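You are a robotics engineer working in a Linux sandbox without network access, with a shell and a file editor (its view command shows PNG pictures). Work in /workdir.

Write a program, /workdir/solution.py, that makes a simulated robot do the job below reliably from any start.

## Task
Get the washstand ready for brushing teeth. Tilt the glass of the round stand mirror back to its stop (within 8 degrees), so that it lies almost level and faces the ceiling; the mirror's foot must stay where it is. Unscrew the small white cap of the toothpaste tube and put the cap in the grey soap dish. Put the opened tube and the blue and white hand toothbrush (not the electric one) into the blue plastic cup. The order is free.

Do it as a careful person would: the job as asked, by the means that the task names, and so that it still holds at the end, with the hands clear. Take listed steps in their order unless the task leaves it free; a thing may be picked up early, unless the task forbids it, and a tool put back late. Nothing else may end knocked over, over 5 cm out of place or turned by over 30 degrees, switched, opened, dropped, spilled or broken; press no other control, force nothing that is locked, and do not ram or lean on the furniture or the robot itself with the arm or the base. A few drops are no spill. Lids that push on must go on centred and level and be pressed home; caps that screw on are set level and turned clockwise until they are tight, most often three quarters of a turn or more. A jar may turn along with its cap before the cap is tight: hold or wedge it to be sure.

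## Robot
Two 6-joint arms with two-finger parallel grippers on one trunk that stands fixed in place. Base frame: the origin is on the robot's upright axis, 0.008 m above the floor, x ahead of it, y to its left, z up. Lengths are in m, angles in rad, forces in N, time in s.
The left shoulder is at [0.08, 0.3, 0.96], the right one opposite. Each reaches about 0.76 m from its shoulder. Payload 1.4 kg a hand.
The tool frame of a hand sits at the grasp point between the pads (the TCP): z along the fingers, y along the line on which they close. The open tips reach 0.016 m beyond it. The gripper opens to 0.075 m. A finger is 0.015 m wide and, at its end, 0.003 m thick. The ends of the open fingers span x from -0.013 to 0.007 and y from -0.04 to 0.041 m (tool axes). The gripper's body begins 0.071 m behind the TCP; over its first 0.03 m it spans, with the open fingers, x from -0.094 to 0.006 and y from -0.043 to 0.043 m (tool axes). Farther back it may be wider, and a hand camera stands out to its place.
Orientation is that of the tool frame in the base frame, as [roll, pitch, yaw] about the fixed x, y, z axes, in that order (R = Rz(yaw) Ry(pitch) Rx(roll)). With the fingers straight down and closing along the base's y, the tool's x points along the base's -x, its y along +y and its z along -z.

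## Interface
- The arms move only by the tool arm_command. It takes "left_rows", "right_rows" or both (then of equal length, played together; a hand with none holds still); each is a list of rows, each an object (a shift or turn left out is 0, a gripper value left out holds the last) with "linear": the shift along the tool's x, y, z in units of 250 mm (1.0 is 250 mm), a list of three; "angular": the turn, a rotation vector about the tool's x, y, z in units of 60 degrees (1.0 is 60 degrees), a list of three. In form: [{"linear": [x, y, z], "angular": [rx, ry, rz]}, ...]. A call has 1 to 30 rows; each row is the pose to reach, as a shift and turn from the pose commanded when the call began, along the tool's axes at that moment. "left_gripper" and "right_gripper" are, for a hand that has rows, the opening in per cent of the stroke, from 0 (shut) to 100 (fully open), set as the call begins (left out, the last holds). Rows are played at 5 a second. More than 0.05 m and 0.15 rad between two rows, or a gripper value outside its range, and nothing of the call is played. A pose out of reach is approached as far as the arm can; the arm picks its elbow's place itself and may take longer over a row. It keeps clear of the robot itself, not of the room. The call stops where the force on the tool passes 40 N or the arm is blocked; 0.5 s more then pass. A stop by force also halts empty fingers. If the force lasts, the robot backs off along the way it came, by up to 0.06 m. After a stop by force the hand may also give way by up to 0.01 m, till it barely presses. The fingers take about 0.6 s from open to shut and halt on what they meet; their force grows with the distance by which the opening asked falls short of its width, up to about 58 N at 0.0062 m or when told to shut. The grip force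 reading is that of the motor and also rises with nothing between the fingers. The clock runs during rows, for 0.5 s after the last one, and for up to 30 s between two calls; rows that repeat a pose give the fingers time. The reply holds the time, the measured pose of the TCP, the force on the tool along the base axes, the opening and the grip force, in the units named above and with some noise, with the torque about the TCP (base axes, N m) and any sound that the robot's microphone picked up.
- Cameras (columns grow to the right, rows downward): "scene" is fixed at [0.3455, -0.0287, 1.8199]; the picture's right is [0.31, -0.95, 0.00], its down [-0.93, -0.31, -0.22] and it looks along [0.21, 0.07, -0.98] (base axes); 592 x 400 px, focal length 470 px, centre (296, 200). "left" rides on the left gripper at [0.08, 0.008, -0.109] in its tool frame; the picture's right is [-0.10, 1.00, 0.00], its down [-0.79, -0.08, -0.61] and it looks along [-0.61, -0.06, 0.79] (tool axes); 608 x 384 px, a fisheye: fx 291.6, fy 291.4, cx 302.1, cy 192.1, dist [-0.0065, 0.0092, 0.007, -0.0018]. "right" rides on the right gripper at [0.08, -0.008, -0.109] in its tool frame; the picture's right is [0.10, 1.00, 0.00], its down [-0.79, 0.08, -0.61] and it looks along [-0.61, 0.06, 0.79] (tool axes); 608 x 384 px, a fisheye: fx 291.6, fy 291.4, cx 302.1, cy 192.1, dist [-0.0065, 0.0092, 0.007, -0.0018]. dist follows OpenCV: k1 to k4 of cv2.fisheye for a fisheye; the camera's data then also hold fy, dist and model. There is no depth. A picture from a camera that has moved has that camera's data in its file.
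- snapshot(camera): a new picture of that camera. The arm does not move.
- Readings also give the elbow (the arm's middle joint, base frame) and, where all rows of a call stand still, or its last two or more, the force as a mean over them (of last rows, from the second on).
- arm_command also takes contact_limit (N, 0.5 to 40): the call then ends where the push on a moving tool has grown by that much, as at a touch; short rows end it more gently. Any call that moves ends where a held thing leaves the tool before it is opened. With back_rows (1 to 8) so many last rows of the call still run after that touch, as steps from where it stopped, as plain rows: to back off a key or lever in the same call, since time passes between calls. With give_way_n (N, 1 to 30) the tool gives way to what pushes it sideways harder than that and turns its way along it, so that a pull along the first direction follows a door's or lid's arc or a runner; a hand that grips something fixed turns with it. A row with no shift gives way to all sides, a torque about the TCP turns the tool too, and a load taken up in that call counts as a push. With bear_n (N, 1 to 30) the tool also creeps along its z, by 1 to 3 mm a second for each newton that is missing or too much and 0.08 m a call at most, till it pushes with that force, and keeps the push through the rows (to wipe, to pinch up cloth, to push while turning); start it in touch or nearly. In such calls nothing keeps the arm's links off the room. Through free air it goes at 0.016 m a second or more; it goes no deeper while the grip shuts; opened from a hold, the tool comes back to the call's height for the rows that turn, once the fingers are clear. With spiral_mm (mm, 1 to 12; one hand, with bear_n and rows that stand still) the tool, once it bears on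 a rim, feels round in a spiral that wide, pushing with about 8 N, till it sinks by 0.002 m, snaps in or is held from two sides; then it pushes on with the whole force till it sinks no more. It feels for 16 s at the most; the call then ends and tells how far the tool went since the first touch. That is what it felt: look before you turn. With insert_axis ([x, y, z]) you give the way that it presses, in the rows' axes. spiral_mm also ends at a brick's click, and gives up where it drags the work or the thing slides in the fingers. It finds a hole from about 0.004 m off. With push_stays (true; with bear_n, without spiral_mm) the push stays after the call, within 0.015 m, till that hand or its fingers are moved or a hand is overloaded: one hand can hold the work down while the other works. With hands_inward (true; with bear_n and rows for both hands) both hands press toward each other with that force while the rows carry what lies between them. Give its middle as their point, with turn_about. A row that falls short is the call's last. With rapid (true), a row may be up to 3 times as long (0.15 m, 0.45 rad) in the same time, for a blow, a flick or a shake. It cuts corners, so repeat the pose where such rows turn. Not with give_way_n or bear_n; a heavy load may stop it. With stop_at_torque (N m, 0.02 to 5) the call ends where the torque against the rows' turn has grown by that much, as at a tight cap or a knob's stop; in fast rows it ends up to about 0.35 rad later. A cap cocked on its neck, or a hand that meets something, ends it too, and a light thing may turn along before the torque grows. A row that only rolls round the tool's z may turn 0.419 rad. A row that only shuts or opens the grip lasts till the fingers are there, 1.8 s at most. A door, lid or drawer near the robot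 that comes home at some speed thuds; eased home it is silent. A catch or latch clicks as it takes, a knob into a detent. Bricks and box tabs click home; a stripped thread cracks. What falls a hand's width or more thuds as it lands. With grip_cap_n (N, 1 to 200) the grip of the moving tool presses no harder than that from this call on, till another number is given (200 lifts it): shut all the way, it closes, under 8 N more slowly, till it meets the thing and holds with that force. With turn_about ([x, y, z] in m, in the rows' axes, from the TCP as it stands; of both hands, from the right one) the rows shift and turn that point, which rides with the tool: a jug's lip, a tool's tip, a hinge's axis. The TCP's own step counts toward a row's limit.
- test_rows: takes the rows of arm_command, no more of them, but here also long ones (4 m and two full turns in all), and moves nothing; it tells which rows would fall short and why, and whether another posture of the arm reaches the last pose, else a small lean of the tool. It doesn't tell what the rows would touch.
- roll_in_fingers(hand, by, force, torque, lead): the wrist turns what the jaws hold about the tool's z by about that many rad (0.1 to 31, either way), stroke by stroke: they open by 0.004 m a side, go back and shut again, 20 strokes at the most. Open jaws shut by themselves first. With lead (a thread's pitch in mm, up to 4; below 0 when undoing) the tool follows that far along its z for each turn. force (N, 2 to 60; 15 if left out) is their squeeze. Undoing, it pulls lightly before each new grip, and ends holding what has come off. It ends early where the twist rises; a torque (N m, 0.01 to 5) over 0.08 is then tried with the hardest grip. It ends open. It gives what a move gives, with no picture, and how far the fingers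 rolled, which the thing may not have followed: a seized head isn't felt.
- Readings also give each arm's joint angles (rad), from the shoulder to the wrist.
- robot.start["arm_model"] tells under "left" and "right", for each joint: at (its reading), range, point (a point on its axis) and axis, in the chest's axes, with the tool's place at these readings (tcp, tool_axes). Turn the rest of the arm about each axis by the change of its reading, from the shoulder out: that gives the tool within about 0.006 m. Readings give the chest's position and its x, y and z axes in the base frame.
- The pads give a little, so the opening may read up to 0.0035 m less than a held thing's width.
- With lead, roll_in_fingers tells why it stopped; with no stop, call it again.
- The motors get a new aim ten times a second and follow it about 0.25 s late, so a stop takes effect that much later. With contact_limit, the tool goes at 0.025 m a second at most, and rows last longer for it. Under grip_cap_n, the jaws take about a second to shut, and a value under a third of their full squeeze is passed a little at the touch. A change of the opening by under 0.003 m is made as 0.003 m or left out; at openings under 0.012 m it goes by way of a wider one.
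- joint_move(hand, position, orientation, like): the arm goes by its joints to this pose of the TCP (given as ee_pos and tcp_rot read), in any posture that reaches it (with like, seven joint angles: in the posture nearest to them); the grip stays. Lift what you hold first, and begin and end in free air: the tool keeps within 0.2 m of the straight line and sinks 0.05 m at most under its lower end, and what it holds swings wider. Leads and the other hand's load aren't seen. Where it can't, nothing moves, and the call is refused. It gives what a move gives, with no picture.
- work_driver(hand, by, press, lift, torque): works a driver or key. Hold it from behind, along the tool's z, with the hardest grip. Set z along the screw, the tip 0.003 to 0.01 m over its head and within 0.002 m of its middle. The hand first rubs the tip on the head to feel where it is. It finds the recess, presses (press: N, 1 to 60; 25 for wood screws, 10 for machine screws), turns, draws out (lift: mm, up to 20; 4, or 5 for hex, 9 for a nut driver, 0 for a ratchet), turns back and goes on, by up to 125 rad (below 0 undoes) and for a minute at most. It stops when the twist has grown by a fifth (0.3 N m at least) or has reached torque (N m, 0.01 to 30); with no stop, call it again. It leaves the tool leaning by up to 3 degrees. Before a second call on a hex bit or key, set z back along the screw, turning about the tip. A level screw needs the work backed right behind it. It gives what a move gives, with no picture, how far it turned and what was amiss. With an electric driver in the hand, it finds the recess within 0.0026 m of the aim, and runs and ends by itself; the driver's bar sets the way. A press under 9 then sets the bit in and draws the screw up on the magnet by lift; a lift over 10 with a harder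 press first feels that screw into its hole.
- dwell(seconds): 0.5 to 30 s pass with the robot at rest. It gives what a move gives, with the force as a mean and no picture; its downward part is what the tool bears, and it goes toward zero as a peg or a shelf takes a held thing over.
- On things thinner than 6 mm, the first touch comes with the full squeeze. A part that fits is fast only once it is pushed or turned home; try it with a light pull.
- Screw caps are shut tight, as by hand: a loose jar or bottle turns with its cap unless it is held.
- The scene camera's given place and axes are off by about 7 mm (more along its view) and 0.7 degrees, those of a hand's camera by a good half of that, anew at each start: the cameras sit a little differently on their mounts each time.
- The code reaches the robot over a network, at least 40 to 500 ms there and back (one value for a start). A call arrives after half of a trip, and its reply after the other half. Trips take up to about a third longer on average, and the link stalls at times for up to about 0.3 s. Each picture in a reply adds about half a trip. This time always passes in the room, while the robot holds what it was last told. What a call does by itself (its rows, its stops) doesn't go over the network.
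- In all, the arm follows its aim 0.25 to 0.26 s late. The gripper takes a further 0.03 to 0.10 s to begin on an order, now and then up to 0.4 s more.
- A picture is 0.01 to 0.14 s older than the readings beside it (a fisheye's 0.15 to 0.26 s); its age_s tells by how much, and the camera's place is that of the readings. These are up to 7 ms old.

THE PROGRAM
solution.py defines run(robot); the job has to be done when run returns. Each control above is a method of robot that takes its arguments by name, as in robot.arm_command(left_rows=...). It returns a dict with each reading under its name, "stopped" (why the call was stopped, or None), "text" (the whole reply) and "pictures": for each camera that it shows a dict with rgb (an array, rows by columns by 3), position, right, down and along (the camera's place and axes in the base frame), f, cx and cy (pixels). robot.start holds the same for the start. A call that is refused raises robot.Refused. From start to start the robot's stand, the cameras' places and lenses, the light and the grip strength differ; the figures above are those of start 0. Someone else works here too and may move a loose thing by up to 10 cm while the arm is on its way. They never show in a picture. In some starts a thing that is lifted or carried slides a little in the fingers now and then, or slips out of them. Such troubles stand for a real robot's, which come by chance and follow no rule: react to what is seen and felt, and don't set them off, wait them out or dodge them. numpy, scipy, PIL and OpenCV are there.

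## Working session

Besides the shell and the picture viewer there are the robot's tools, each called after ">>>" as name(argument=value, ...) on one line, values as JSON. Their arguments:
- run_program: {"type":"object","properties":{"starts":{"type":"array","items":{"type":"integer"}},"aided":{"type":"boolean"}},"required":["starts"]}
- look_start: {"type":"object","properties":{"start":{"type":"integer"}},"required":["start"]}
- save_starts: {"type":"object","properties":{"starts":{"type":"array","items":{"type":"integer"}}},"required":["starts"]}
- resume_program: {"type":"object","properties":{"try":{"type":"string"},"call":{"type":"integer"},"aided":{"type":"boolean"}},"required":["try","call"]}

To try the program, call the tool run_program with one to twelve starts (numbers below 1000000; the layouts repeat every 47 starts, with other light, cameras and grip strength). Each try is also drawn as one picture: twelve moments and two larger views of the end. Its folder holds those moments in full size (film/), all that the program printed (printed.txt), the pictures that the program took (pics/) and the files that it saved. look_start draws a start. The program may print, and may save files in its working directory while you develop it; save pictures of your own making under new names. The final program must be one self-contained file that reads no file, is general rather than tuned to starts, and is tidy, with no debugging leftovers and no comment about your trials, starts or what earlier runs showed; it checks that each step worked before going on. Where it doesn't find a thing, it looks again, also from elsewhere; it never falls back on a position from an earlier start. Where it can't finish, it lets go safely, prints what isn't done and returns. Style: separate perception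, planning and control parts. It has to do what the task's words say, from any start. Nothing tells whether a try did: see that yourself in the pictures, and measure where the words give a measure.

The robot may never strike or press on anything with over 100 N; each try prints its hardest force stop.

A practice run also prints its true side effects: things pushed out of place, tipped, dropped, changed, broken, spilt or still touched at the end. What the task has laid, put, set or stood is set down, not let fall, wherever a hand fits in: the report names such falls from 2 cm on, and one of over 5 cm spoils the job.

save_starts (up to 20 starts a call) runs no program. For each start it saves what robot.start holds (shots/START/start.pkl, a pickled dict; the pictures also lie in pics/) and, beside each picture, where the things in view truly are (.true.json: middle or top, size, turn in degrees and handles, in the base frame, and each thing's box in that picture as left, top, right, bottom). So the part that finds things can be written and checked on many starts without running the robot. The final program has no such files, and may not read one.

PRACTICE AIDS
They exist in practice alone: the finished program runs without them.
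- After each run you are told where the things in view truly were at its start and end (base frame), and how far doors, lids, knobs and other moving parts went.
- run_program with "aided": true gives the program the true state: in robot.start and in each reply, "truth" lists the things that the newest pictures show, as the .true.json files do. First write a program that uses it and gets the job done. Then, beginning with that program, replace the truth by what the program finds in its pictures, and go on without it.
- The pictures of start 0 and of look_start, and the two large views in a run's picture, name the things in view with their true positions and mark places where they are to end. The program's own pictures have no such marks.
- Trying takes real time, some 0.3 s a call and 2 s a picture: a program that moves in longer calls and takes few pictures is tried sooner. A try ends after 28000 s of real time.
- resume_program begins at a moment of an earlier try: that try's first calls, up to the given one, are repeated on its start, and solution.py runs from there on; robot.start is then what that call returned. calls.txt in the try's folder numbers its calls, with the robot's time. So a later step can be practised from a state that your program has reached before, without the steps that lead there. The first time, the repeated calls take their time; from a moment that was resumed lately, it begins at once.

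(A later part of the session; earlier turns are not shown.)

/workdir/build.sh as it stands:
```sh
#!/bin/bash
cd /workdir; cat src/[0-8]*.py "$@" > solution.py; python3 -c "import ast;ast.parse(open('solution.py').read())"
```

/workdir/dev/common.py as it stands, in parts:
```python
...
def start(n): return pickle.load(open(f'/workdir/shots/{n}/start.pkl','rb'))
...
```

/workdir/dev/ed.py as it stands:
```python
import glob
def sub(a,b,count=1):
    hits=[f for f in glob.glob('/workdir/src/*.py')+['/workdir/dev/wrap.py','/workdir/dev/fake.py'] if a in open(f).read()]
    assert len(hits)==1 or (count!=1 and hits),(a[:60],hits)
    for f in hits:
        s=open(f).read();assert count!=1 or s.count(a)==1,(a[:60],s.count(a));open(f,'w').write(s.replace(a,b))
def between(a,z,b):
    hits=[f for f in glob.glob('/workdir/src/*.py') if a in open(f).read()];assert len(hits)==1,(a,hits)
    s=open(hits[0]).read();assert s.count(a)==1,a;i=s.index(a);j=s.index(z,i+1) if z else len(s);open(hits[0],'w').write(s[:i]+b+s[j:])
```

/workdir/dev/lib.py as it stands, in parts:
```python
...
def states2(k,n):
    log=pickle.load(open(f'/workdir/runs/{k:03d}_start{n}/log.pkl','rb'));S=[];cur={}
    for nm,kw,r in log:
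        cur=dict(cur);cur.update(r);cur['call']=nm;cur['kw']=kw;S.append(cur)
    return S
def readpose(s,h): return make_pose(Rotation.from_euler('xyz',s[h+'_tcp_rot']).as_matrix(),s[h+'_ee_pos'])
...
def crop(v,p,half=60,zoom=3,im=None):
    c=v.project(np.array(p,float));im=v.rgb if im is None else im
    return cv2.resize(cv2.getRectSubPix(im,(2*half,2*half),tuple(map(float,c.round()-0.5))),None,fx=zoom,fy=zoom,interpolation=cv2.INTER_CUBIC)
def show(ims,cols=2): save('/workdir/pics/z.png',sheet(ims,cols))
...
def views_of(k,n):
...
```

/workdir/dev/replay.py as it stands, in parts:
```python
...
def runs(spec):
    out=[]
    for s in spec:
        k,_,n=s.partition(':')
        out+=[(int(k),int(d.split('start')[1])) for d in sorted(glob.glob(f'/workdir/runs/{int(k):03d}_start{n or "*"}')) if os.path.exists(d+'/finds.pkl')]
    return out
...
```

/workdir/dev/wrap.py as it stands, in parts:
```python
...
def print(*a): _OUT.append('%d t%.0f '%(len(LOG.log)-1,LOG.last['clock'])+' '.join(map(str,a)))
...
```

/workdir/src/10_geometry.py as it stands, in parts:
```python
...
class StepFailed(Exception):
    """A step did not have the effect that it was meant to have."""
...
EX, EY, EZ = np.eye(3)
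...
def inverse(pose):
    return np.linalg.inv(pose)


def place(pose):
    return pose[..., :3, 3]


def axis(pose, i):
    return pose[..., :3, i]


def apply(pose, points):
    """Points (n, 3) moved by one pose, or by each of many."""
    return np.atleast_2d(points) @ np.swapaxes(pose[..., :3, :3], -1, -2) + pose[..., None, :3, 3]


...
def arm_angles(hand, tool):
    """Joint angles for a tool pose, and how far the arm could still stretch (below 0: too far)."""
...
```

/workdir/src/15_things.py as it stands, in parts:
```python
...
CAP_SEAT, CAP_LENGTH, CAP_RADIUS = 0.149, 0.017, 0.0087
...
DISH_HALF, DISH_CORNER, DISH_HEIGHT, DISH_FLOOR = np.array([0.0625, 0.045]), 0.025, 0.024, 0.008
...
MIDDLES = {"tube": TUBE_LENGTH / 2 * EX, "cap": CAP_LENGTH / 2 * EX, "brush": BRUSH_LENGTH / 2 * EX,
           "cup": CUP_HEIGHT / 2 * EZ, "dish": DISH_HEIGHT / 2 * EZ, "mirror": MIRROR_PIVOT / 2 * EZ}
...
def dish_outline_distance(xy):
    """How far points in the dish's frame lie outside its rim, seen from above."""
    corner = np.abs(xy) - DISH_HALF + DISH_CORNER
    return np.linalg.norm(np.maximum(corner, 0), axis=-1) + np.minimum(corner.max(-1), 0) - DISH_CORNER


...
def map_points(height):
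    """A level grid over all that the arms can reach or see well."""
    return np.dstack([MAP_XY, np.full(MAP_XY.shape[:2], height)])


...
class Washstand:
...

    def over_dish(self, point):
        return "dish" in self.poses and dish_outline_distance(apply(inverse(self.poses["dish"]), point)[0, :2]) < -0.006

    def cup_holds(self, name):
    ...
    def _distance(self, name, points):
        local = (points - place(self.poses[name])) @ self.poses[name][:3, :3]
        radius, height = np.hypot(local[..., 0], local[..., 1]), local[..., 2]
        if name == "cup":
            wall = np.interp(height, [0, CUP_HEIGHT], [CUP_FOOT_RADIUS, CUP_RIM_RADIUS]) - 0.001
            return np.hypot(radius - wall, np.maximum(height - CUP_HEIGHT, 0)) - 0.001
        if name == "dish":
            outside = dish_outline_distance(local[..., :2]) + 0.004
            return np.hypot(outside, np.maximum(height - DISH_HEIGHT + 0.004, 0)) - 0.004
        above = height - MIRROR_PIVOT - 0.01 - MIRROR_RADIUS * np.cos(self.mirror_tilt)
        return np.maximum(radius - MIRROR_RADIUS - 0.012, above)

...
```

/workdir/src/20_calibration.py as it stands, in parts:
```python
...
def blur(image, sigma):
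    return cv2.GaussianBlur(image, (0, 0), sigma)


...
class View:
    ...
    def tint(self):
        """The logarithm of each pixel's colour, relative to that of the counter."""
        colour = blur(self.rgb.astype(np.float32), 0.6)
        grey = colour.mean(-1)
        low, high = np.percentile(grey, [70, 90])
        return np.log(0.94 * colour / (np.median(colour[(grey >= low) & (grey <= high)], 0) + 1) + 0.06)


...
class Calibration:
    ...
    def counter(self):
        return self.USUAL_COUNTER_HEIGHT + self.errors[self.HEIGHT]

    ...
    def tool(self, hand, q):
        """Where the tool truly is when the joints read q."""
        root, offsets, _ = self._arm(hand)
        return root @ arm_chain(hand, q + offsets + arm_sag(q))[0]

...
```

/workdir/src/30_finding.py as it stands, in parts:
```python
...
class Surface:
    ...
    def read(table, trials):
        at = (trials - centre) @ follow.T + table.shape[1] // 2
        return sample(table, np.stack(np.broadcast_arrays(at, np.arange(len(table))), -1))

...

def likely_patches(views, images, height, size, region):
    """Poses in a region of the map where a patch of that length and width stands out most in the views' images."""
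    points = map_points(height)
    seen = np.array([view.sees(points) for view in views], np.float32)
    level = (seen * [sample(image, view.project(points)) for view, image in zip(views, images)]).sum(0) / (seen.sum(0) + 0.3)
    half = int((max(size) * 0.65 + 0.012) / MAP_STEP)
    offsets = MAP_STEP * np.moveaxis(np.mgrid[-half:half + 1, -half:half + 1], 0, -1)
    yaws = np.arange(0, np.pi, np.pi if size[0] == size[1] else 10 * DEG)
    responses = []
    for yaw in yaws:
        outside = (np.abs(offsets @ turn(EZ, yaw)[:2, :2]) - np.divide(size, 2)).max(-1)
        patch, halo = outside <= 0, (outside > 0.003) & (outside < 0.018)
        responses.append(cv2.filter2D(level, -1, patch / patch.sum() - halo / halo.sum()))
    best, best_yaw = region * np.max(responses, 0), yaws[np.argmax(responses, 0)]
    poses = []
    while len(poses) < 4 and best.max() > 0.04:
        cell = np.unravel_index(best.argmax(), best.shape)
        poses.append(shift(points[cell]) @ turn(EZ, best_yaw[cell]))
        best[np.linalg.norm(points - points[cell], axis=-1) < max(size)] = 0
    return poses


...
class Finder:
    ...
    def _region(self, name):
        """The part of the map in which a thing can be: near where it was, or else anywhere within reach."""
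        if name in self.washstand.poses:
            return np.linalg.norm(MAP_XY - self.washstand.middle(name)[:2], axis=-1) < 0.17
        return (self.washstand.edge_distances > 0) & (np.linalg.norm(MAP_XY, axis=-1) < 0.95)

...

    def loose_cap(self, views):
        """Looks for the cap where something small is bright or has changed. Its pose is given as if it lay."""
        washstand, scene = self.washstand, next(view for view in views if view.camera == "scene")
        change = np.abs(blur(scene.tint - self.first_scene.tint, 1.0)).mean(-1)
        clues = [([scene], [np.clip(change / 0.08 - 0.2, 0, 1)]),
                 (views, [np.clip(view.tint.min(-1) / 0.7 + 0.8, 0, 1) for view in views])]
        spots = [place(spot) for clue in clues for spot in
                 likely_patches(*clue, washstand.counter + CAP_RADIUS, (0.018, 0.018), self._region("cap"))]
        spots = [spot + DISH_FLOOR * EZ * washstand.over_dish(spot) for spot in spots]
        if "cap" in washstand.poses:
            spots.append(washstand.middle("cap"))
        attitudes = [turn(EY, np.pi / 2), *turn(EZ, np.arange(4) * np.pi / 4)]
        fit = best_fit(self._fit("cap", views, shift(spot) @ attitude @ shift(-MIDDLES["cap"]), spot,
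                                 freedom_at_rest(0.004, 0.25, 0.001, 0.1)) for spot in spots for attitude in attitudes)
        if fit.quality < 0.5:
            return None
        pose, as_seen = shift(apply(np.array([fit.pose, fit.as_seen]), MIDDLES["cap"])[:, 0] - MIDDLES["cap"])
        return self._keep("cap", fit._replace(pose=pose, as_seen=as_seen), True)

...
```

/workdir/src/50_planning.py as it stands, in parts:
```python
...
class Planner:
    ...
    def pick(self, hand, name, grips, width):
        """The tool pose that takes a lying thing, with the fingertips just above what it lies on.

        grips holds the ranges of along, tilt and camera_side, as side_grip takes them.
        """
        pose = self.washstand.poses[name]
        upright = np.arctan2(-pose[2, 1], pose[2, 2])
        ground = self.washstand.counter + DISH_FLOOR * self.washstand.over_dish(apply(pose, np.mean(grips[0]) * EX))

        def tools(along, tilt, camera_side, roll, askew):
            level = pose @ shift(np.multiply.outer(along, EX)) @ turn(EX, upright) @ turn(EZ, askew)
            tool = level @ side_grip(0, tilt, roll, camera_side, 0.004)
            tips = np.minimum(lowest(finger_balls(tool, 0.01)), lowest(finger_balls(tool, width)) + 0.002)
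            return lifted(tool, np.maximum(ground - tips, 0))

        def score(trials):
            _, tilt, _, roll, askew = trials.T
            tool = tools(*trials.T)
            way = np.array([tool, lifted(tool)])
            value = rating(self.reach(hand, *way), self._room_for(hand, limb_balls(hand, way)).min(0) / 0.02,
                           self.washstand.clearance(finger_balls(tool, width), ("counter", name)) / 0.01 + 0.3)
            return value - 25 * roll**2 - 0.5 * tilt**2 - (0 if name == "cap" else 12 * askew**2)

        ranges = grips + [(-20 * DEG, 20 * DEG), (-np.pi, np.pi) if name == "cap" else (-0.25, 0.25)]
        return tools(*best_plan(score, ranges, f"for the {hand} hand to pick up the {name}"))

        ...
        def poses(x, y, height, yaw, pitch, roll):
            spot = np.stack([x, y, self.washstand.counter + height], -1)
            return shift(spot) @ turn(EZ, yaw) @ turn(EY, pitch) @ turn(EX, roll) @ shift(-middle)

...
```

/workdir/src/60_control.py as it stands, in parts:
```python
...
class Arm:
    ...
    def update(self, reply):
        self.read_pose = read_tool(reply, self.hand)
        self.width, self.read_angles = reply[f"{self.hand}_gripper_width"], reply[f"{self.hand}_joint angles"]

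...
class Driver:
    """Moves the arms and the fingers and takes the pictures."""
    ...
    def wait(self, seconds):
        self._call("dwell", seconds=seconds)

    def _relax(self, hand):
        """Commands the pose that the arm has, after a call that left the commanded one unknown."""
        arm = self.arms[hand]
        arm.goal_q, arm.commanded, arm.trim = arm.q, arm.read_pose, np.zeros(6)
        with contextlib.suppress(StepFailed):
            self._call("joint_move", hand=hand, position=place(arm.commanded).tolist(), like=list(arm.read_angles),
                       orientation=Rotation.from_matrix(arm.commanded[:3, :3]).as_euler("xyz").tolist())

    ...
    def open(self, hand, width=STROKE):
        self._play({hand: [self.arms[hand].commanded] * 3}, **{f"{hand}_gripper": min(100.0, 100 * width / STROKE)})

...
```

View /workdir/pics/z.png

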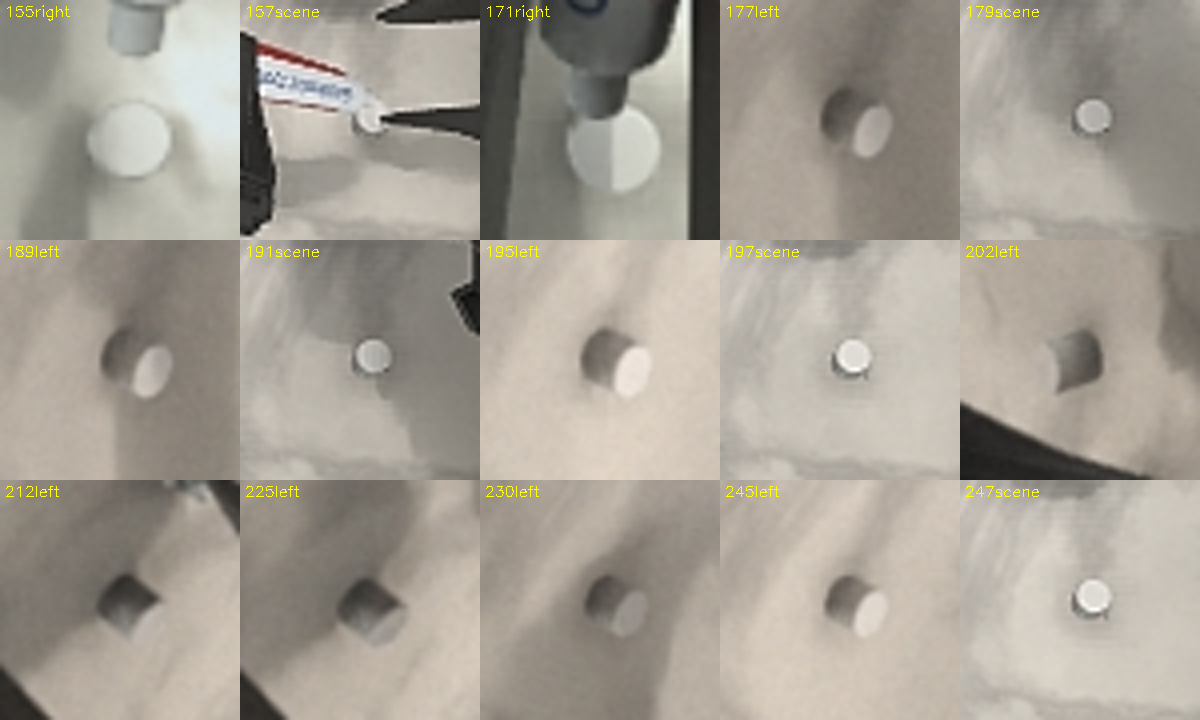

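```bash
cd /workdir/dev && cat > drop.py <<'E'
_play=Driver._play
_AT={}
def _play2(s,commands,**o):
    if not _AT:
        rng=np.random.default_rng(int(LOG.start['pictures']['scene']['rgb'].sum()))
        _AT.update({('tube',0):rng.integers(5,25),('cap',1):rng.integers(8,36),('tube',1):rng.integers(5,75),('brush',1):rng.integers(8,55)})
    for h,p in commands.items():
        a=s.arms[h]
        if a.load=='cap': _AT['open']=1
        k=(a.load,_AT.get('open',0))
        if k in _AT and len(p)>3 and not o:
            if _AT[k]<len(p):
                n=_AT.pop(k)+1;_play(s,{h:p[:n]});print('DROP',k,apply(a.tool@a.hold,MIDDLES[a.load])[0])
                s.open(h,a.width+0.02);s.wait(1.0);_play(s,{h:[a.commanded]*7},**{h+'_gripper':0});s._relax(h);raise StepFailed('dropped')
            _AT[k]-=len(p)
    _play(s,commands,**o)
Driver._play=_play2
E
cat > /tmp/e.py <<'E'
import sys;sys.path.insert(0,'/workdir/dev')
from ed import *
between('    def loose_cap','        attitudes = ','''    def _cap_spots(self, views):
        """Places where something small is bright in the dish, has come since the start, or has sharp edges."""
        washstand, region = self.washstand, self._region("cap")
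        scene = next(view for view in views if view.camera == "scene")
        height, size = washstand.counter + CAP_RADIUS, (0.02, 0.02)
        in_dish = washstand.over_dish(map_points(height))
        patches = likely_patches([scene], [fine_detail(scene.tint - self.first_scene.tint)], height, size, region & ~in_dish)
        patches += likely_patches(views, [fine_detail(view.tint) for view in views], height, size, region & ~in_dish)
        for view in views:
            bright = np.clip(view.tint.min(-1) / 0.7 + 0.8, 0, 1)
            patches += likely_patches([view], [bright], height + DISH_FLOOR, size, region & in_dish)[:1]
        return [place(patch) for patch in patches]

    def loose_cap(self, views):
        """Looks for the cap in the dish and on the counter. Its pose is given as if it lay."""
        spots = self._cap_spots(views)
''')
sub('''def likely_patches(''','''def fine_detail(image):
    """How much sharp detail, from 0 to 1, there is round each pixel."""
    return np.tanh(blur(np.abs(image - blur(image, 2.0)).mean(-1), 1.0) / 0.06)


def likely_patches(''')
sub('''    def over_dish(self, point):
        return "dish" in self.poses and dish_outline_distance(apply(inverse(self.poses["dish"]), point)[0, :2]) < -0.006
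''','''    def _local(self, name, points):
        return (points - place(self.poses[name])) @ self.poses[name][:3, :3]

    def over_dish(self, points):
        if "dish" not in self.poses:
            return np.zeros(points.shape[:-1], bool)
        return dish_outline_distance(self._local("dish", points)[..., :2]) < -0.006
''')
sub('''        local = (points - place(self.poses[name])) @ self.poses[name][:3, :3]
''','''        local = self._local(name, points)
''')
sub('over_dish(apply(pose, np.mean(grips[0]) * EX))','over_dish(apply(pose, np.mean(grips[0]) * EX)[0])')
E
python3 /tmp/e.py; python3 fake.py 3 10 6; cd ..; ./build.sh dev/wrap.py dev/drop.py
```

```text
3 The washstand is ready.
   clock 271 calls 100 pics 77 cpu 64
10 The washstand is ready.
   clock 277 calls 100 pics 77 cpu 60
6 The washstand is ready.
   clock 278 calls 101 pics 77 cpu 51
```

>>> run_program(starts=[10,15,16,17,18,19], aided=true)

```text
start 10: the program ran to its end; ended at 767 s after 352 calls; force stops 0; side effects: beaker tipped; beaker was pushed out of place; picture: runs/010_start10/film.png
truly, at the start (base frame, m): tilting mirror glass middle [0.523, 0.307, 0.898], turned to 0.0 degrees (shut 0.0, open 80.0); spare toothbrush middle [0.464, -0.032, 0.788], turned -83.0 degrees; plastic cup middle [0.625, -0.194, 0.83], turned -173.0 degrees; toothpaste tube middle [0.535, 0.04, 0.785], turned 174.0 degrees; toothpaste tube cap middle [0.528, -0.038, 0.79], turned 174.0 degrees; soap dish middle [0.618, -0.054, 0.792], turned -173.0 degrees; right top drawer middle [0.671, -0.339, 0.632], slid to 0.0 (shut 0.0, open 0.38); nail brush middle [0.772, -0.327, 0.797], turned -153.0 degrees; left top drawer middle [0.544, 0.692, 0.632], slid to 0.0 (shut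 0.0, open 0.38); stand mirror middle [0.523, 0.307, 0.839], turned -173.0 degrees; sunday lid middle [0.784, -0.205, 0.805], turned to -0.0 degrees (shut 0.0, open 115.0); saturday lid middle [0.78, -0.175, 0.805], turned to -0.0 degrees (shut 0.0, open 115.0); friday lid middle [0.777, -0.145, 0.805], turned to -0.0 degrees (shut 0.0, open 115.0); thursday lid middle [0.773, -0.115, 0.805], turned to -0.0 degrees (shut 0.0, open 115.0); weekly pill box middle [0.776, -0.115, 0.792], turned -173.0 degrees; wednesday lid middle [0.77, -0.086, 0.805], turned to -0.0 degrees (shut 0.0, open 115.0)
truly, at the end (base frame, m): tilting mirror glass middle [0.524, 0.306, 0.898], turned to 80.0 degrees (shut 0.0, open 80.0); spare toothbrush middle [0.629, -0.256, 0.788], turned 40.0 degrees; plastic cup middle [0.56, -0.22, 0.812], turned -170.0 degrees; toothpaste tube middle [0.569, -0.152, 0.803], turned -6.0 degrees; stand mirror middle [0.524, 0.306, 0.839], turned -171.0 degrees
truly, parts that move: tilting mirror glass turns from 0 (shut) to 80 (open) degrees: 0 at the start, 0 to 80 on the way, 80 at the end; right top drawer slides from 0 (shut) to 380 (open) mm: 0 at the start, 0 to 0 on the way, 0 at the end; left top drawer slides from 0 (shut) to 380 (open) mm: 0 at the start, 0 to 0 on the way, 0 at the end; sunday lid turns from 0 (shut) to 115 (open) degrees: -0 at the start, -0 to -0 on the way, -0 at the end; saturday lid turns from 0 (shut) to 115 (open) degrees: -0 at the start, -0 to -0 on the way, -0 at the end; friday lid turns from 0 (shut) to 115 (open) degrees: -0 at the start, -0 to -0 on the way, -0 at the end; thursday lid turns from 0 (shut) to 115 (open) degrees: -0 at the start, -0 to -0 on the way, -0 at the end; wednesday lid turns from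 0 (shut) to 115 (open) degrees: -0 at the start, -0 to -0 on the way, -0 at the end
15 setbacks; 352 t767 Not done: putting the tube in the cup; putting the toothbrush in the cup

start 15: the program ran to its end; ended at 813 s after 374 calls; force stops 0; side effects: none; picture: runs/010_start15/film.png
truly, at the start (base frame, m): tilting mirror glass middle [0.55, 0.353, 0.897], turned to 0.0 degrees (shut 0.0, open 80.0); spare toothbrush middle [0.488, 0.014, 0.788], turned -84.0 degrees; plastic cup middle [0.647, -0.149, 0.829], turned -174.0 degrees; toothpaste tube middle [0.56, 0.086, 0.785], turned 174.0 degrees; toothpaste tube cap middle [0.552, 0.008, 0.79], turned 174.0 degrees; stand mirror middle [0.55, 0.353, 0.839], turned -174.0 degrees; right top drawer middle [0.692, -0.294, 0.631], slid to 0.0 (shut 0.0, open 0.38); soap dish middle [0.642, -0.009, 0.791], turned -174.0 degrees; nail brush middle [0.793, -0.283, 0.796], turned -154.0 degrees; left top drawer middle [0.575, 0.738, 0.631], slid to 0.0 (shut 0.0, open 0.38); sunday lid middle [0.807, -0.161, 0.805], turned to -0.0 degrees (shut 0.0, open 115.0); saturday lid middle [0.803, -0.131, 0.805], turned to -0.0 degrees (shut 0.0, open 115.0)
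truly, at the end (base frame, m): tilting mirror glass middle [0.55, 0.353, 0.897], turned to 80.0 degrees (shut 0.0, open 80.0); spare toothbrush middle [0.691, -0.092, 0.798], turned 5.0 degrees; plastic cup middle [0.646, -0.149, 0.829], turned -173.0 degrees; toothpaste tube middle [0.661, -0.148, 0.856], turned 90.0 degrees; stand mirror middle [0.55, 0.353, 0.839], turned -174.0 degrees
truly, parts that move: tilting mirror glass turns from 0 (shut) to 80 (open) degrees: 0 at the start, 0 to 80 on the way, 80 at the end; right top drawer slides from 0 (shut) to 380 (open) mm: 0 at the start, 0 to 0 on the way, 0 at the end; left top drawer slides from 0 (shut) to 380 (open) mm: 0 at the start, 0 to 0 on the way, 0 at the end; sunday lid turns from 0 (shut) to 115 (open) degrees: -0 at the start, -0 to -0 on the way, -0 at the end; saturday lid turns from 0 (shut) to 115 (open) degrees: -0 at the start, -0 to -0 on the way, -0 at the end; monday lid turns from 0 (shut) to 115 (open) degrees: -0 at the start, -0 to -0 on the way, -0 at the end; tuesday lid turns from 0 (shut) to 115 (open) degrees: -0 at the start, -0 to -0 on the way, -0 at the end; wednesday lid turns from 0 (shut) to 115 (open) degrees: -0 at the start, -0 to -0 on the way, -0 at the end
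10 setbacks; 374 t813 Not done: putting the toothbrush in the cup

start 16: the program ran to its end; ended at 928 s after 392 calls; force stops 0; side effects: toothpaste/cap on the floor; picture: runs/010_start16/film.png
truly, at the start (base frame, m): tilting mirror glass middle [0.595, 0.211, 0.89], turned to 0.0 degrees (shut 0.0, open 80.0); spare toothbrush middle [0.476, -0.112, 0.78], turned -93.0 degrees; plastic cup middle [0.605, -0.3, 0.822], turned 177.0 degrees; toothpaste tube middle [0.559, -0.054, 0.778], turned 164.0 degrees; stand mirror middle [0.595, 0.211, 0.831], turned 177.0 degrees; toothpaste tube cap middle [0.538, -0.129, 0.783], turned 164.0 degrees; soap dish middle [0.623, -0.161, 0.784], turned 177.0 degrees; right top drawer middle [0.624, -0.451, 0.624], slid to 0.0 (shut 0.0, open 0.38); sunday lid middle [0.76, -0.339, 0.798], turned to -0.0 degrees (shut 0.0, open 115.0); nail brush middle [0.726, -0.457, 0.789], turned -163.0 degrees; saturday lid middle [0.762, -0.309, 0.798], turned to -0.0 degrees (shut 0.0, open 115.0); friday lid middle [0.763, -0.279, 0.798], turned to -0.0 degrees (shut 0.0, open 115.0); thursday lid middle [0.765, -0.249, 0.798], turned to -0.0 degrees (shut 0.0, open 115.0); weekly pill box middle [0.768, -0.25, 0.784], turned 177.0 degrees; wednesday lid middle [0.767, -0.219, 0.798], turned to -0.0 degrees (shut 0.0, open 115.0); tuesday lid middle [0.769, -0.19, 0.798], turned to -0.0 degrees (shut 0.0, open 115.0)
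truly, at the end (base frame, m): tilting mirror glass middle [0.595, 0.211, 0.89], turned to 80.0 degrees (shut 0.0, open 80.0); spare toothbrush middle [0.628, -0.288, 0.861], turned 4.0 degrees; plastic cup middle [0.605, -0.3, 0.822], turned 176.0 degrees; toothpaste tube middle [0.617, -0.31, 0.849], turned -132.0 degrees
truly, parts that move: tilting mirror glass turns from 0 (shut) to 80 (open) degrees: 0 at the start, 0 to 80 on the way, 80 at the end; right top drawer slides from 0 (shut) to 380 (open) mm: 0 at the start, 0 to 0 on the way, 0 at the end; sunday lid turns from 0 (shut) to 115 (open) degrees: -0 at the start, -0 to -0 on the way, -0 at the end; saturday lid turns from 0 (shut) to 115 (open) degrees: -0 at the start, -0 to -0 on the way, -0 at the end; friday lid turns from 0 (shut) to 115 (open) degrees: -0 at the start, -0 to -0 on the way, -0 at the end; thursday lid turns from 0 (shut) to 115 (open) degrees: -0 at the start, -0 to -0 on the way, -0 at the end; wednesday lid turns from 0 (shut) to 115 (open) degrees: -0 at the start, -0 to -0 on the way, -0 at the end; tuesday lid turns from 0 (shut) to 115 (open) degrees: -0 at the start, -0 to -0 on the way, -0 at the end
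10 setbacks; 392 t928 Not done: putting the cap in the soap dish

start 17: the program ran to its end; ended at 519 s after 174 calls; force stops 0; side effects: none; picture: runs/010_start17/film.png
truly, at the start (base frame, m): tilting mirror glass middle [0.612, 0.145, 0.9], turned to 0.0 degrees (shut 0.0, open 80.0); spare toothbrush middle [0.482, -0.174, 0.79], turned -95.0 degrees; plastic cup middle [0.605, -0.366, 0.832], turned 175.0 degrees; toothpaste tube middle [0.567, -0.118, 0.788], turned 162.0 degrees; toothpaste tube cap middle [0.543, -0.193, 0.793], turned 162.0 degrees; soap dish middle [0.628, -0.228, 0.794], turned 175.0 degrees; stand mirror middle [0.612, 0.145, 0.841], turned 175.0 degrees; friday lid middle [0.764, -0.351, 0.808], turned to -0.0 degrees (shut 0.0, open 115.0); thursday lid middle [0.766, -0.321, 0.808], turned to -0.0 degrees (shut 0.0, open 115.0); saturday lid middle [0.761, -0.381, 0.808], turned to -0.0 degrees (shut 0.0, open 115.0); wednesday lid middle [0.769, -0.291, 0.808], turned to -0.0 degrees (shut 0.0, open 115.0); weekly pill box middle [0.769, -0.321, 0.794], turned 175.0 degrees; sunday lid middle [0.758, -0.411, 0.808], turned to -0.0 degrees (shut 0.0, open 115.0); tuesday lid middle [0.772, -0.261, 0.808], turned to -0.0 degrees (shut 0.0, open 115.0); monday lid middle [0.775, -0.231, 0.808], turned to -0.0 degrees (shut 0.0, open 115.0); right top drawer middle [0.619, -0.517, 0.634], slid to 0.0 (shut 0.0, open 0.38)
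truly, at the end (base frame, m): tilting mirror glass middle [0.612, 0.145, 0.9], turned to 80.0 degrees (shut 0.0, open 80.0); spare toothbrush middle [0.736, -0.198, 0.805], turned -5.0 degrees; plastic cup middle [0.605, -0.366, 0.832], turned 175.0 degrees; toothpaste tube middle [0.535, -0.08, 0.788], turned 177.0 degrees; toothpaste tube cap middle [0.531, -0.158, 0.793], turned 177.0 degrees
truly, parts that move: tilting mirror glass turns from 0 (shut) to 80 (open) degrees: 0 at the start, 0 to 80 on the way, 80 at the end; friday lid turns from 0 (shut) to 115 (open) degrees: -0 at the start, -0 to -0 on the way, -0 at the end; thursday lid turns from 0 (shut) to 115 (open) degrees: -0 at the start, -0 to -0 on the way, -0 at the end; saturday lid turns from 0 (shut) to 115 (open) degrees: -0 at the start, -0 to -0 on the way, -0 at the end; wednesday lid turns from 0 (shut) to 115 (open) degrees: -0 at the start, -0 to -0 on the way, -0 at the end; sunday lid turns from 0 (shut) to 115 (open) degrees: -0 at the start, -0 to -0 on the way, -0 at the end; tuesday lid turns from 0 (shut) to 115 (open) degrees: -0 at the start, -0 to -0 on the way, -0 at the end; monday lid turns from 0 (shut) to 115 (open) degrees: -0 at the start, -0 to -0 on the way, -0 at the end
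18 setbacks; 174 t519 Not done: unscrewing the cap; putting the cap in the soap dish; putting the tube in the cup; putting the toothbrush in the cup

start 18: the program ran to its end; ended at 1097 s after 417 calls; force stops 0; side effects: toothpaste on the floor; toothpaste/cap on the floor; picture: runs/010_start18/film.png
truly, at the start (base frame, m): tilting mirror glass middle [0.563, 0.27, 0.892], turned to 0.0 degrees (shut 0.0, open 80.0); spare toothbrush middle [0.45, -0.056, 0.782], turned -92.0 degrees; plastic cup middle [0.583, -0.241, 0.824], turned 178.0 degrees; toothpaste tube middle [0.532, 0.004, 0.78], turned 165.0 degrees; stand mirror middle [0.563, 0.27, 0.833], turned 178.0 degrees; toothpaste tube cap middle [0.513, -0.071, 0.784], turned 165.0 degrees; soap dish middle [0.599, -0.102, 0.786], turned 178.0 degrees; nail brush middle [0.707, -0.396, 0.791], turned -162.0 degrees; right top drawer middle [0.605, -0.391, 0.626], slid to 0.0 (shut 0.0, open 0.38); sunday lid middle [0.739, -0.277, 0.8], turned to -0.0 degrees (shut 0.0, open 115.0); saturday lid middle [0.74, -0.247, 0.8], turned to -0.0 degrees (shut 0.0, open 115.0); friday lid middle [0.741, -0.217, 0.8], turned to -0.0 degrees (shut 0.0, open 115.0); thursday lid middle [0.742, -0.187, 0.8], turned to -0.0 degrees (shut 0.0, open 115.0); weekly pill box middle [0.745, -0.187, 0.786], turned 178.0 degrees; wednesday lid middle [0.744, -0.157, 0.8], turned to -0.0 degrees (shut 0.0, open 115.0); tuesday lid middle [0.745, -0.127, 0.8], turned to -0.0 degrees (shut 0.0, open 115.0)
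truly, at the end (base frame, m): tilting mirror glass middle [0.564, 0.269, 0.892], turned to 80.0 degrees (shut 0.0, open 80.0); spare toothbrush middle [0.601, -0.243, 0.864], turned -1.0 degrees; plastic cup middle [0.583, -0.241, 0.824], turned 178.0 degrees; toothpaste tube middle [0.229, -0.206, 0.0], turned -62.0 degrees; stand mirror middle [0.564, 0.269, 0.833], turned 179.0 degrees
truly, parts that move: tilting mirror glass turns from 0 (shut) to 80 (open) degrees: 0 at the start, 0 to 80 on the way, 80 at the end; right top drawer slides from 0 (shut) to 380 (open) mm: 0 at the start, 0 to 0 on the way, 0 at the end; sunday lid turns from 0 (shut) to 115 (open) degrees: -0 at the start, -0 to -0 on the way, -0 at the end; saturday lid turns from 0 (shut) to 115 (open) degrees: -0 at the start, -0 to -0 on the way, -0 at the end; friday lid turns from 0 (shut) to 115 (open) degrees: -0 at the start, -0 to -0 on the way, -0 at the end; thursday lid turns from 0 (shut) to 115 (open) degrees: -0 at the start, -0 to -0 on the way, -0 at the end; wednesday lid turns from 0 (shut) to 115 (open) degrees: -0 at the start, -0 to -0 on the way, -0 at the end; tuesday lid turns from 0 (shut) to 115 (open) degrees: -0 at the start, -0 to -0 on the way, -0 at the end
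12 setbacks; 417 t1097 Not done: unscrewing the cap; putting the cap in the soap dish; putting the tube in the cup

start 19: the program ran to its end; ended at 762 s after 355 calls; force stops 0; side effects: beaker tipped; beaker was pushed out of place; picture: runs/010_start19/film.png
truly, at the start (base frame, m): tilting mirror glass middle [0.618, 0.226, 0.89], turned to 0.0 degrees (shut 0.0, open 80.0); spare toothbrush middle [0.519, -0.104, 0.78], turned -90.0 degrees; plastic cup middle [0.659, -0.284, 0.822], turned -180.0 degrees; toothpaste tube middle [0.598, -0.041, 0.777], turned 168.0 degrees; stand mirror middle [0.618, 0.226, 0.831], turned -180.0 degrees; toothpaste tube cap middle [0.582, -0.117, 0.782], turned 168.0 degrees; soap dish middle [0.669, -0.144, 0.784], turned -180.0 degrees; right top drawer middle [0.687, -0.433, 0.624], slid to 0.0 (shut 0.0, open 0.38); nail brush middle [0.789, -0.434, 0.789], turned -160.0 degrees; sunday lid middle [0.816, -0.314, 0.797], turned to -0.0 degrees (shut 0.0, open 115.0); saturday lid middle [0.816, -0.284, 0.797], turned to -0.0 degrees (shut 0.0, open 115.0); friday lid middle [0.816, -0.254, 0.797], turned to -0.0 degrees (shut 0.0, open 115.0); thursday lid middle [0.816, -0.224, 0.797], turned to -0.0 degrees (shut 0.0, open 115.0); wednesday lid middle [0.816, -0.194, 0.797], turned to -0.0 degrees (shut 0.0, open 115.0); weekly pill box middle [0.819, -0.224, 0.784], turned -180.0 degrees
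truly, at the end (base frame, m): tilting mirror glass middle [0.619, 0.226, 0.89], turned to 80.0 degrees (shut 0.0, open 80.0); spare toothbrush middle [0.548, -0.169, 0.782], turned -108.0 degrees; plastic cup middle [0.597, -0.222, 0.804], turned -117.0 degrees; toothpaste tube middle [0.522, -0.186, 0.781], turned 63.0 degrees
truly, parts that move: tilting mirror glass turns from 0 (shut) to 80 (open) degrees: 0 at the start, 0 to 80 on the way, 80 at the end; right top drawer slides from 0 (shut) to 380 (open) mm: 0 at the start, 0 to 0 on the way, 0 at the end; sunday lid turns from 0 (shut) to 115 (open) degrees: -0 at the start, -0 to -0 on the way, -0 at the end; saturday lid turns from 0 (shut) to 115 (open) degrees: -0 at the start, -0 to -0 on the way, -0 at the end; friday lid turns from 0 (shut) to 115 (open) degrees: -0 at the start, -0 to -0 on the way, -0 at the end; thursday lid turns from 0 (shut) to 115 (open) degrees: -0 at the start, -0 to -0 on the way, -0 at the end; wednesday lid turns from 0 (shut) to 115 (open) degrees: -0 at the start, -0 to -0 on the way, -0 at the end; monday lid turns from 0 (shut) to 115 (open) degrees: -0 at the start, -0 to -0 on the way, -0 at the end
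8 setbacks; 355 t762 Not done: putting the tube in the cup; putting the toothbrush in the cup
```

```bash
cd /workdir && for n in 10 15 16 17 18 19; do echo == $n; grep -E "Setback| NO |TEXT|DROP|loose_cap" runs/010_start$n/out.txt | grep -v "dropped" | sed 's/ off .*//' | awk '{k=$3$4$5$6; if($5=="NO")k=$3$4$5; c[k]++; if(c[k]<=2||$3=="DROP")print}' | cut -c1-130; done
```

```text
== 10
70 t140 DROP ('tube', 0) [0.5023 0.0193 0.8455]
200 t373 DROP ('cap', 1) [ 0.5965 -0.0578  0.8193]
212 t396   loose_cap cap ok 0.70/0.70 [ 0.602 -0.057  0.798] err [ 1. -5.  2.]
241 t467 DROP ('tube', 1) [ 0.6543 -0.1842  0.9454]
260 t524 Setback: no way was found for the right hand to pick up the tube
261 t528 Setback: no way was found for the right hand to pick up the tube
288 t598 DROP ('brush', 1) [ 0.661  -0.1931  0.9465]
300 t629   in_hand brush NO 0.12/0.26 [ 0.658 -0.192  0.982] err [25.  0. 56.]
300 t629 Setback: the brush was not seen in the right hand
307 t651   in_hand brush NO 0.11/0.25 [ 0.647 -0.186  0.986] err [20.  5. 60.]
307 t651 Setback: the brush was not seen in the right hand
314 t674 Setback: the cup has moved
321 t697   on_counter cup NO 0.25/0.25 [ 0.587 -0.21   0.831] err [-2.  7. 19.]
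321 t697 Setback: the cup was not seen at its place
327 t713   on_counter cup NO 0.22/0.22 [ 0.589 -0.214  0.831] err [-0.  3. 19.]
343 t741 Setback: the cup was not found
346 t754   TEXT arm_command stopped in row 3 (right hand): the held thing left the tool; the commanded pose is now the measured on
347 t754 Setback: a move ended early: stopped in row 3 (right hand): the held thing left the tool; the commanded pose is now the m
== 15
66 t138 DROP ('tube', 0) [0.5006 0.1038 0.8367]
183 t361 DROP ('cap', 1) [ 0.6232 -0.0049  0.8174]
195 t385   loose_cap cap ok 0.68/0.68 [ 0.615 -0.006  0.797] err [-2.  4.  1.]
228 t462 DROP ('tube', 1) [ 0.5994 -0.1312  0.9881]
229 t464   TEXT arm_command heard: thud
278 t581 Setback: no way was found for the right hand to pick up the tube
351 t740 DROP ('brush', 1) [ 0.6109 -0.0615  0.9949]
368 t789 Setback: no way was found for the right hand to pick up the brush
== 16
87 t191 DROP ('tube', 0) [ 0.5396 -0.0821  0.8506]
192 t417 DROP ('cap', 1) [ 0.4839 -0.2366  0.8991]
193 t419   TEXT arm_command heard: thud, thud, thud, thud
194 t420   TEXT dwell heard: thud, thud
203 t438   loose_cap cap ok 0.56/0.56 [ 0.477 -0.053  0.781] err [  -7.  184. -117.]
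206 t450 Setback: no way was found for the right hand to pick up the cap
207 t454 Setback: no way was found for the right hand to pick up the cap
232 t526 DROP ('tube', 1) [ 0.527  -0.1061  0.8803]
309 t714 DROP ('brush', 1) [ 0.4802 -0.1281  0.8435]
338 t796   TEXT arm_command stopped in row 10 (right hand): the held thing left the tool; the commanded pose is now the measured o
339 t797 Setback: a move ended early: stopped in row 10 (right hand): the held thing left the tool; the commanded pose is now the 
== 17
67 t164 DROP ('tube', 0) [ 0.5139 -0.0898  0.867 ]
68 t166   TEXT arm_command heard: thud
103 t261 Setback: no way was found to bring the tube to the left hand
104 t266 Setback: no way was found to bring the tube to the left hand
144 t415   TEXT arm_command stopped in row 20 (right hand): the held thing left the tool; the commanded pose is now the measured o
145 t416 Setback: a move ended early: stopped in row 20 (right hand): the held thing left the tool; the commanded pose is now the 
154 t445   on_counter brush NO 0.20/0.33 [ 0.746 -0.166  0.784] err [ 10.  32. -21.]
159 t461   on_counter brush NO 0.09/0.31 [ 0.601 -0.326  0.786] err [-135. -128.  -19.]
== 18
64 t138 DROP ('tube', 0) [ 0.4973 -0.0039  0.8336]
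65 t140   TEXT arm_command heard: thud, thud
77 t168   on_counter tube NO 0.00/0.00 
82 t183   on_counter tube NO 0.00/0.00 
97 t224 Setback: the tube was not found
126 t306 Setback: the tube was not found
== 19
69 t142 DROP ('tube', 0) [ 0.5917 -0.0265  0.826 ]
178 t358 DROP ('cap', 1) [ 0.6488 -0.1445  0.8358]
190 t380   loose_cap cap ok 0.67/0.67 [ 0.651 -0.142  0.789] err [-1. -0.  1.]
269 t544 DROP ('brush', 1) [ 0.685  -0.2914  0.9333]
282 t578   in_hand brush NO 0.26/0.35 [ 0.692 -0.298  0.988] err [ 5. -3. 50.]
282 t578 Setback: the brush was not seen in the right hand
289 t602   on_counter cup NO 0.24/0.24 [ 0.578 -0.22   0.822] err [-20.  19.  18.]
289 t602 Setback: the cup was not seen at its place
295 t620   on_counter cup NO 0.25/0.25 [ 0.58  -0.221  0.822] err [-19.  16.  18.]
312 t654 Setback: the cup was not found
```

View /workdir/runs/010_start10/film.png

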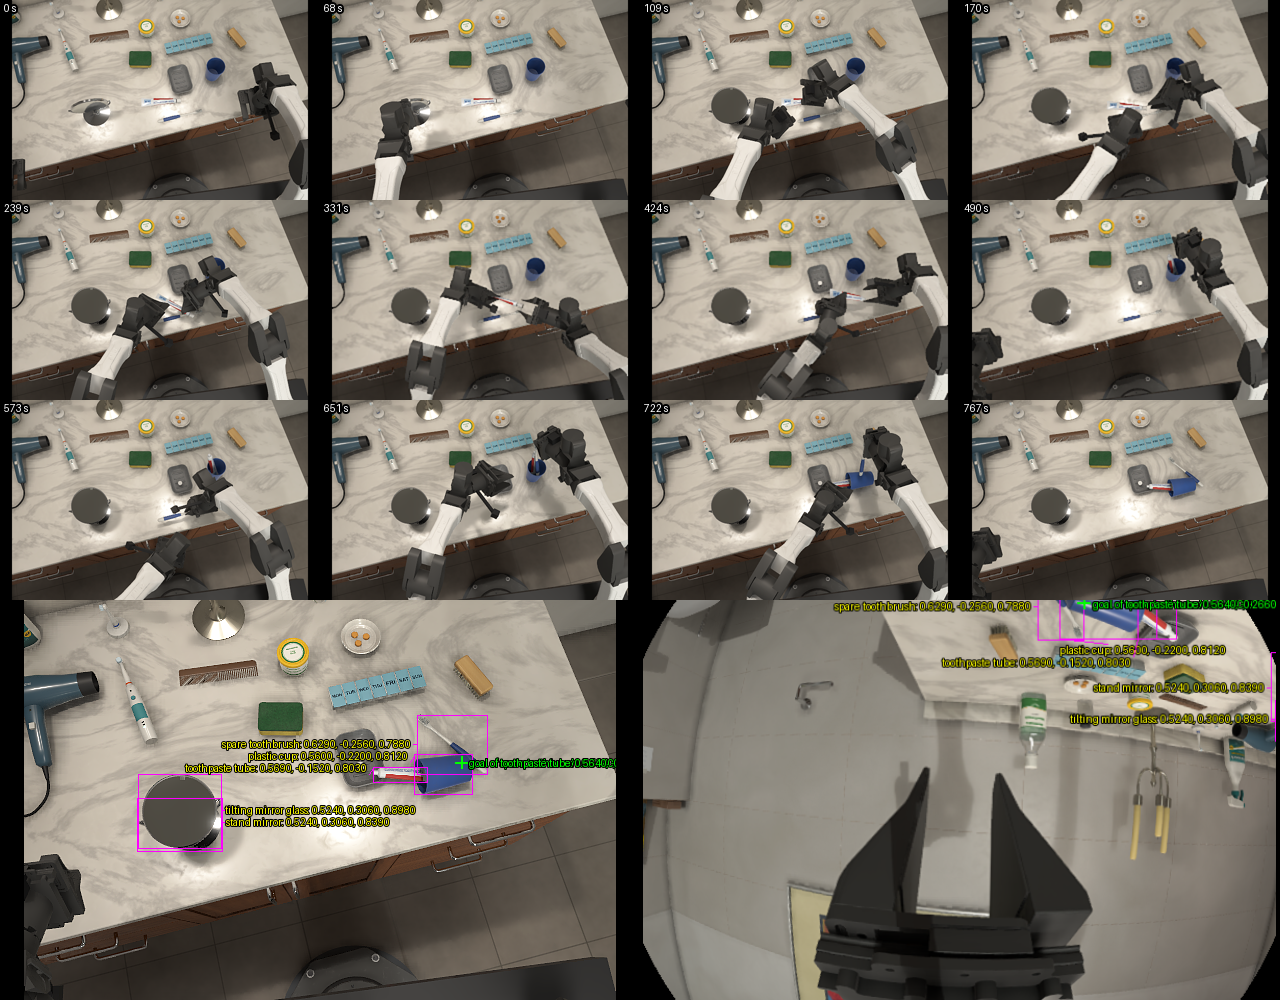

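```bash
cd /workdir/dev && cat > /tmp/a.py <<'E'
import sys;sys.path.insert(0,'/workdir/dev')
from replay import *
import re
for k,n in runs(sys.argv[1:]):
    S=states2(k,n);L=open(f'/workdir/runs/{k:03d}_start{n}/out.txt').read().split('\n');last=None
    for l in L:
        if 'on_counter' in l: last=l.split()[3]
        if 'in_hand tube' in l: last=None
        if ' grip right' in l and last=='brush':
            i=int(l.split()[0]);o=[];t0=S[i]['clock']
            if S[i]['right_gripper_width']<0.003: continue
            for s in S[i:]:
                if s['call']=='arm_command' and 'right_gripper' in s['kw']:break
                if s is S[i] or len(s['kw'].get('right_rows',[]))>3: o.append('%.1f/%.0f'%(s['right_gripper_width']*1000,s['right_grasp_force']))
                if 'left the tool' in s['text']: o.append('SLIP t+%.0f z%.3f'%(s['clock']-t0,s['right_ee_pos'][2]-S[i]['right_ee_pos'][2]));break
            print(k,n,*o)
E
python3 /tmp/a.py 8 9 10; sed -n '9,16p' ../runs/009_start6/out.txt
```

```text
8 0 8.4/35 8.4/35 8.4/36 8.4/36 8.4/36
8 3 8.9/22 8.9/22 8.6/22 8.6/22 8.6/22
8 5 9.3/19 9.3/18 9.3/19 9.3/19 9.3/19
9 10 9.4/28 9.4/30 9.4/29 9.4/29 9.4/29
9 11 8.9/35 8.9/35 8.7/34 8.7/34 8.7/34
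9 12 8.8/27 8.8/27 8.8/27 8.8/27 8.8/27 8.8/27
9 13 9.0/28 9.0/27 9.0/28 9.0/28 9.0/27 9.0/27
9 14 8.8/40 0.0/16 SLIP t+2 z0.034
9 14 9.2/20 9.2/20 9.2/20 9.2/20 9.2/20
9 6 8.4/38 8.4/38 8.4/38 8.4/39 8.4/38
9 6 9.2/23 9.2/23 9.2/23 9.2/23 9.2/23
9 7 9.0/33 8.7/34 8.7/34 9.0/34 8.7/33
9 8 8.9/33 8.9/33 8.9/33 8.9/33 8.9/33
9 9 8.7/35 8.7/35 0.0/44 SLIP t+25 z0.134
9 9 7.5/38 7.5/38 7.5/38 7.5/38 7.5/38
9 9 9.1/30 9.1/29 9.1/29 9.1/29 9.1/29
10 10 8.9/36 8.9/35 8.8/35 8.8/35
10 15 8.4/29 8.4/29 8.4/29
10 16 8.8/35 8.8/35
10 16 9.0/34 0.0/7 SLIP t+4 z0.048
10 16 9.2/18 9.2/18 9.2/18 9.2/18 9.2/18 9.2/18
10 17 9.0/32 9.0/33 0.0/41 SLIP t+27 z0.229
10 18 8.4/34 8.4/33 8.4/34 8.4/33 8.4/34
10 19 8.0/36 8.0/36 7.8/36 7.8/36
62 t128   enter right  [ 0.4 -0.1  1.8] F [1.7, -0.5, 4.6] w 0.0452 0.2
64 t133   grip right  [ 4.  -0.4  0.1] F [-1.1, -0.1, 2.9] w 0.0198 16.3
68 t136   in_hand tube ok 0.49/0.57 [ 0.632 -0.001  0.824] err [ 0. -0.  0.] off [-0. -2.  0.] slid 32.5
80 t162   in_hand tube ok 0.39/0.52 [ 0.587 -0.059  0.853] err [-0. -2. -0.] off [1. 1. 1.] slid 3.3
84 t169   enter left  [-0.4 -0.4 -0.3] F [-5.4, 2.1, 1.5] w 0.0396 0.0
86 t174   grip left  [-0.4 -0.4 -0.9] F [-3.4, 1.8, 0.4] w 0.009 25.9
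91 t178   in_hand tube ok 0.44/0.56 [ 0.588 -0.058  0.852] err [ 1. -1. -1.] off [ 1.  0. -1.] slid 2.7
102 t200   in_hand tube ok 0.56/0.59 [0.59  0.003 0.866] err [ 1.  0. -0.] off [-1.  1.  0.] slid 5.8
```

```bash
cd /workdir/dev && cat > /tmp/a.py <<'E'
import sys;sys.path.insert(0,'/workdir/dev')
from replay import *
ims=[]
for k,n,i in ((9,9,224),(10,17,144),(10,16,338),(9,14,201),(10,15,351),(10,18,64)):
    S=states2(k,n);V=views_of(k,n);cal=V[max(V)].cal;T=cal.tool('right',arm_angles('right',readpose(S[i],'right'))[0]);v=V[max(j for j in V if j<i)]
    l,H,w=v.kw['loads']['right'];print(n,'tcp',place(T),'down in tool',-T[2,:3],len(S[i]['kw']['right_rows']))
    if l: print('   axis',axis(T@H,0),'nearest',apply(H,(-place(H)@axis(H,0))*EX)[0]*1000)
    v=V[min(j for j in V if j>i+(8 if n==17 else 0) and V[j].camera=='scene')];ims.append(lab(crop(v,np.r_[place(T)[:2],0.8],110,2),n))
show(ims,3)
E
python3 /tmp/a.py; sed -n '8,22p' ../runs/010_start17/out.txt; grep -A6 "DROP ('tube', 1)" ../runs/010_start1[05]/out.txt | cut -c28-
```

```text
9 tcp [ 0.6216 -0.1851  0.9376] down in tool [ 0.0536 -0.6332  0.7721] 24
   axis [ 0.3573 -0.8652  0.3518] nearest [-5.0239  0.     11.7993]
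17 tcp [ 0.6296 -0.2493  1.0165] down in tool [ 0.7815 -0.4641  0.4169] 26
   axis [ 0.4844 -0.3515  0.8011] nearest [-0.5374  0.     10.866 ]
16 tcp [ 0.4835 -0.1483  0.8364] down in tool [-0.0624  0.0062  0.998 ] 10
14 tcp [ 0.495  -0.1084  0.8328] down in tool [-0.5954 -0.119   0.7946] 10
15 tcp [ 0.5985 -0.0747  1.0179] down in tool [ 0.8284 -0.4447  0.3406] 16
   axis [ 0.0562 -0.4502  0.8912] nearest [-3.9997  0.     13.3298]
18 tcp [ 0.4837 -0.0485  0.8449] down in tool [ 0.4361 -0.106   0.8936] 3
   axis [-0.3337 -0.9416  0.0461] nearest [ 4.0516 -0.      7.4087]
52 t128   on_counter tube ok 0.44/0.47 [ 0.567 -0.118  0.788] err [-0.  0. -0.] off [-0. -0.  0.]
59 t141   enter right  [0.3 1.  0.7] F [1.4, 1.0, 2.3] w 0.045 0.1
61 t147   grip right  [-1.4  1.   0.2] F [-1.2, 2.0, 1.6] w 0.0202 15.5
65 t150   in_hand tube ok 0.45/0.51 [ 0.564 -0.119  0.833] err [-0.  2.  1.] off [-1. -0. -0.] slid 2.2
67 t164 DROP ('tube', 0) [ 0.5139 -0.0898  0.867 ]
68 t166   TEXT arm_command heard: thud
71 t174 Setback: dropped
80 t197   on_counter tube ok 0.52/0.56 [ 0.468 -0.074  0.795] err [-0. -1.  2.] off [-1.  0.  0.]
90 t231   on_counter tube ok 0.44/0.50 [ 0.468 -0.072  0.794] err [-0.  1.  1.] off [-1.  0.  0.]
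96 t243   enter right  [-0.6 -0.2  0.1] F [-0.5, -0.5, 1.7] w 0.045 0.0
98 t249   grip right  [ 0.  -0.4 -0.6] F [-3.1, -1.6, 2.1] w 0.0198 15.4
102 t252   in_hand tube ok 0.54/0.58 [ 0.468 -0.074  0.838] err [-0.  1. -0.] off [-1.  1. -1.] slid 8.6
103 t261 Setback: no way was found to bring the tube to the left hand
104 t266 Setback: no way was found to bring the tube to the left hand
105 t271 Setback: no way was found to bring the tube to the left hand
:241 t467 DROP ('tube', 1) [ 0.6543 -0.1842  0.9454]
-245 t475   enter right  [-0.1  0.3  1.2] F [-0.4, 0.3, -1.9] w 0.0 0.1
-245 t475 Setback: dropped
-256 t506   on_counter tube ok 0.47/0.34 [0.71  0.09  0.785] err [ 78. 276. -71.] off [0. 0. 0.]
-260 t524 Setback: no way was found for the right hand to pick up the tube
-261 t528 Setback: no way was found for the right hand to pick up the tube
-262 t532 Setback: no way was found for the right hand to pick up the tube

:228 t462 DROP ('tube', 1) [ 0.5994 -0.1312  0.9881]
-229 t464   TEXT arm_command heard: thud
-232 t470 Setback: dropped
-242 t497   on_counter tube ok 0.72/0.65 [ 0.46  -0.109  0.787] err [-2.  4.  2.] off [ 0. -0. -0.]
-252 t528   on_counter tube ok 0.65/0.62 [ 0.46  -0.109  0.786] err [-2.  4.  1.] off [-0. -0. -1.]
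-260 t538   enter right  [0.4 1.2 1.5] F [3.2, 2.2, 3.6] w 0.0444 0.0
-262 t543   grip right  [ 0.8 -1.9  1.3] F [1.5, 0.8, 5.2] w 0.0226 18.6
```

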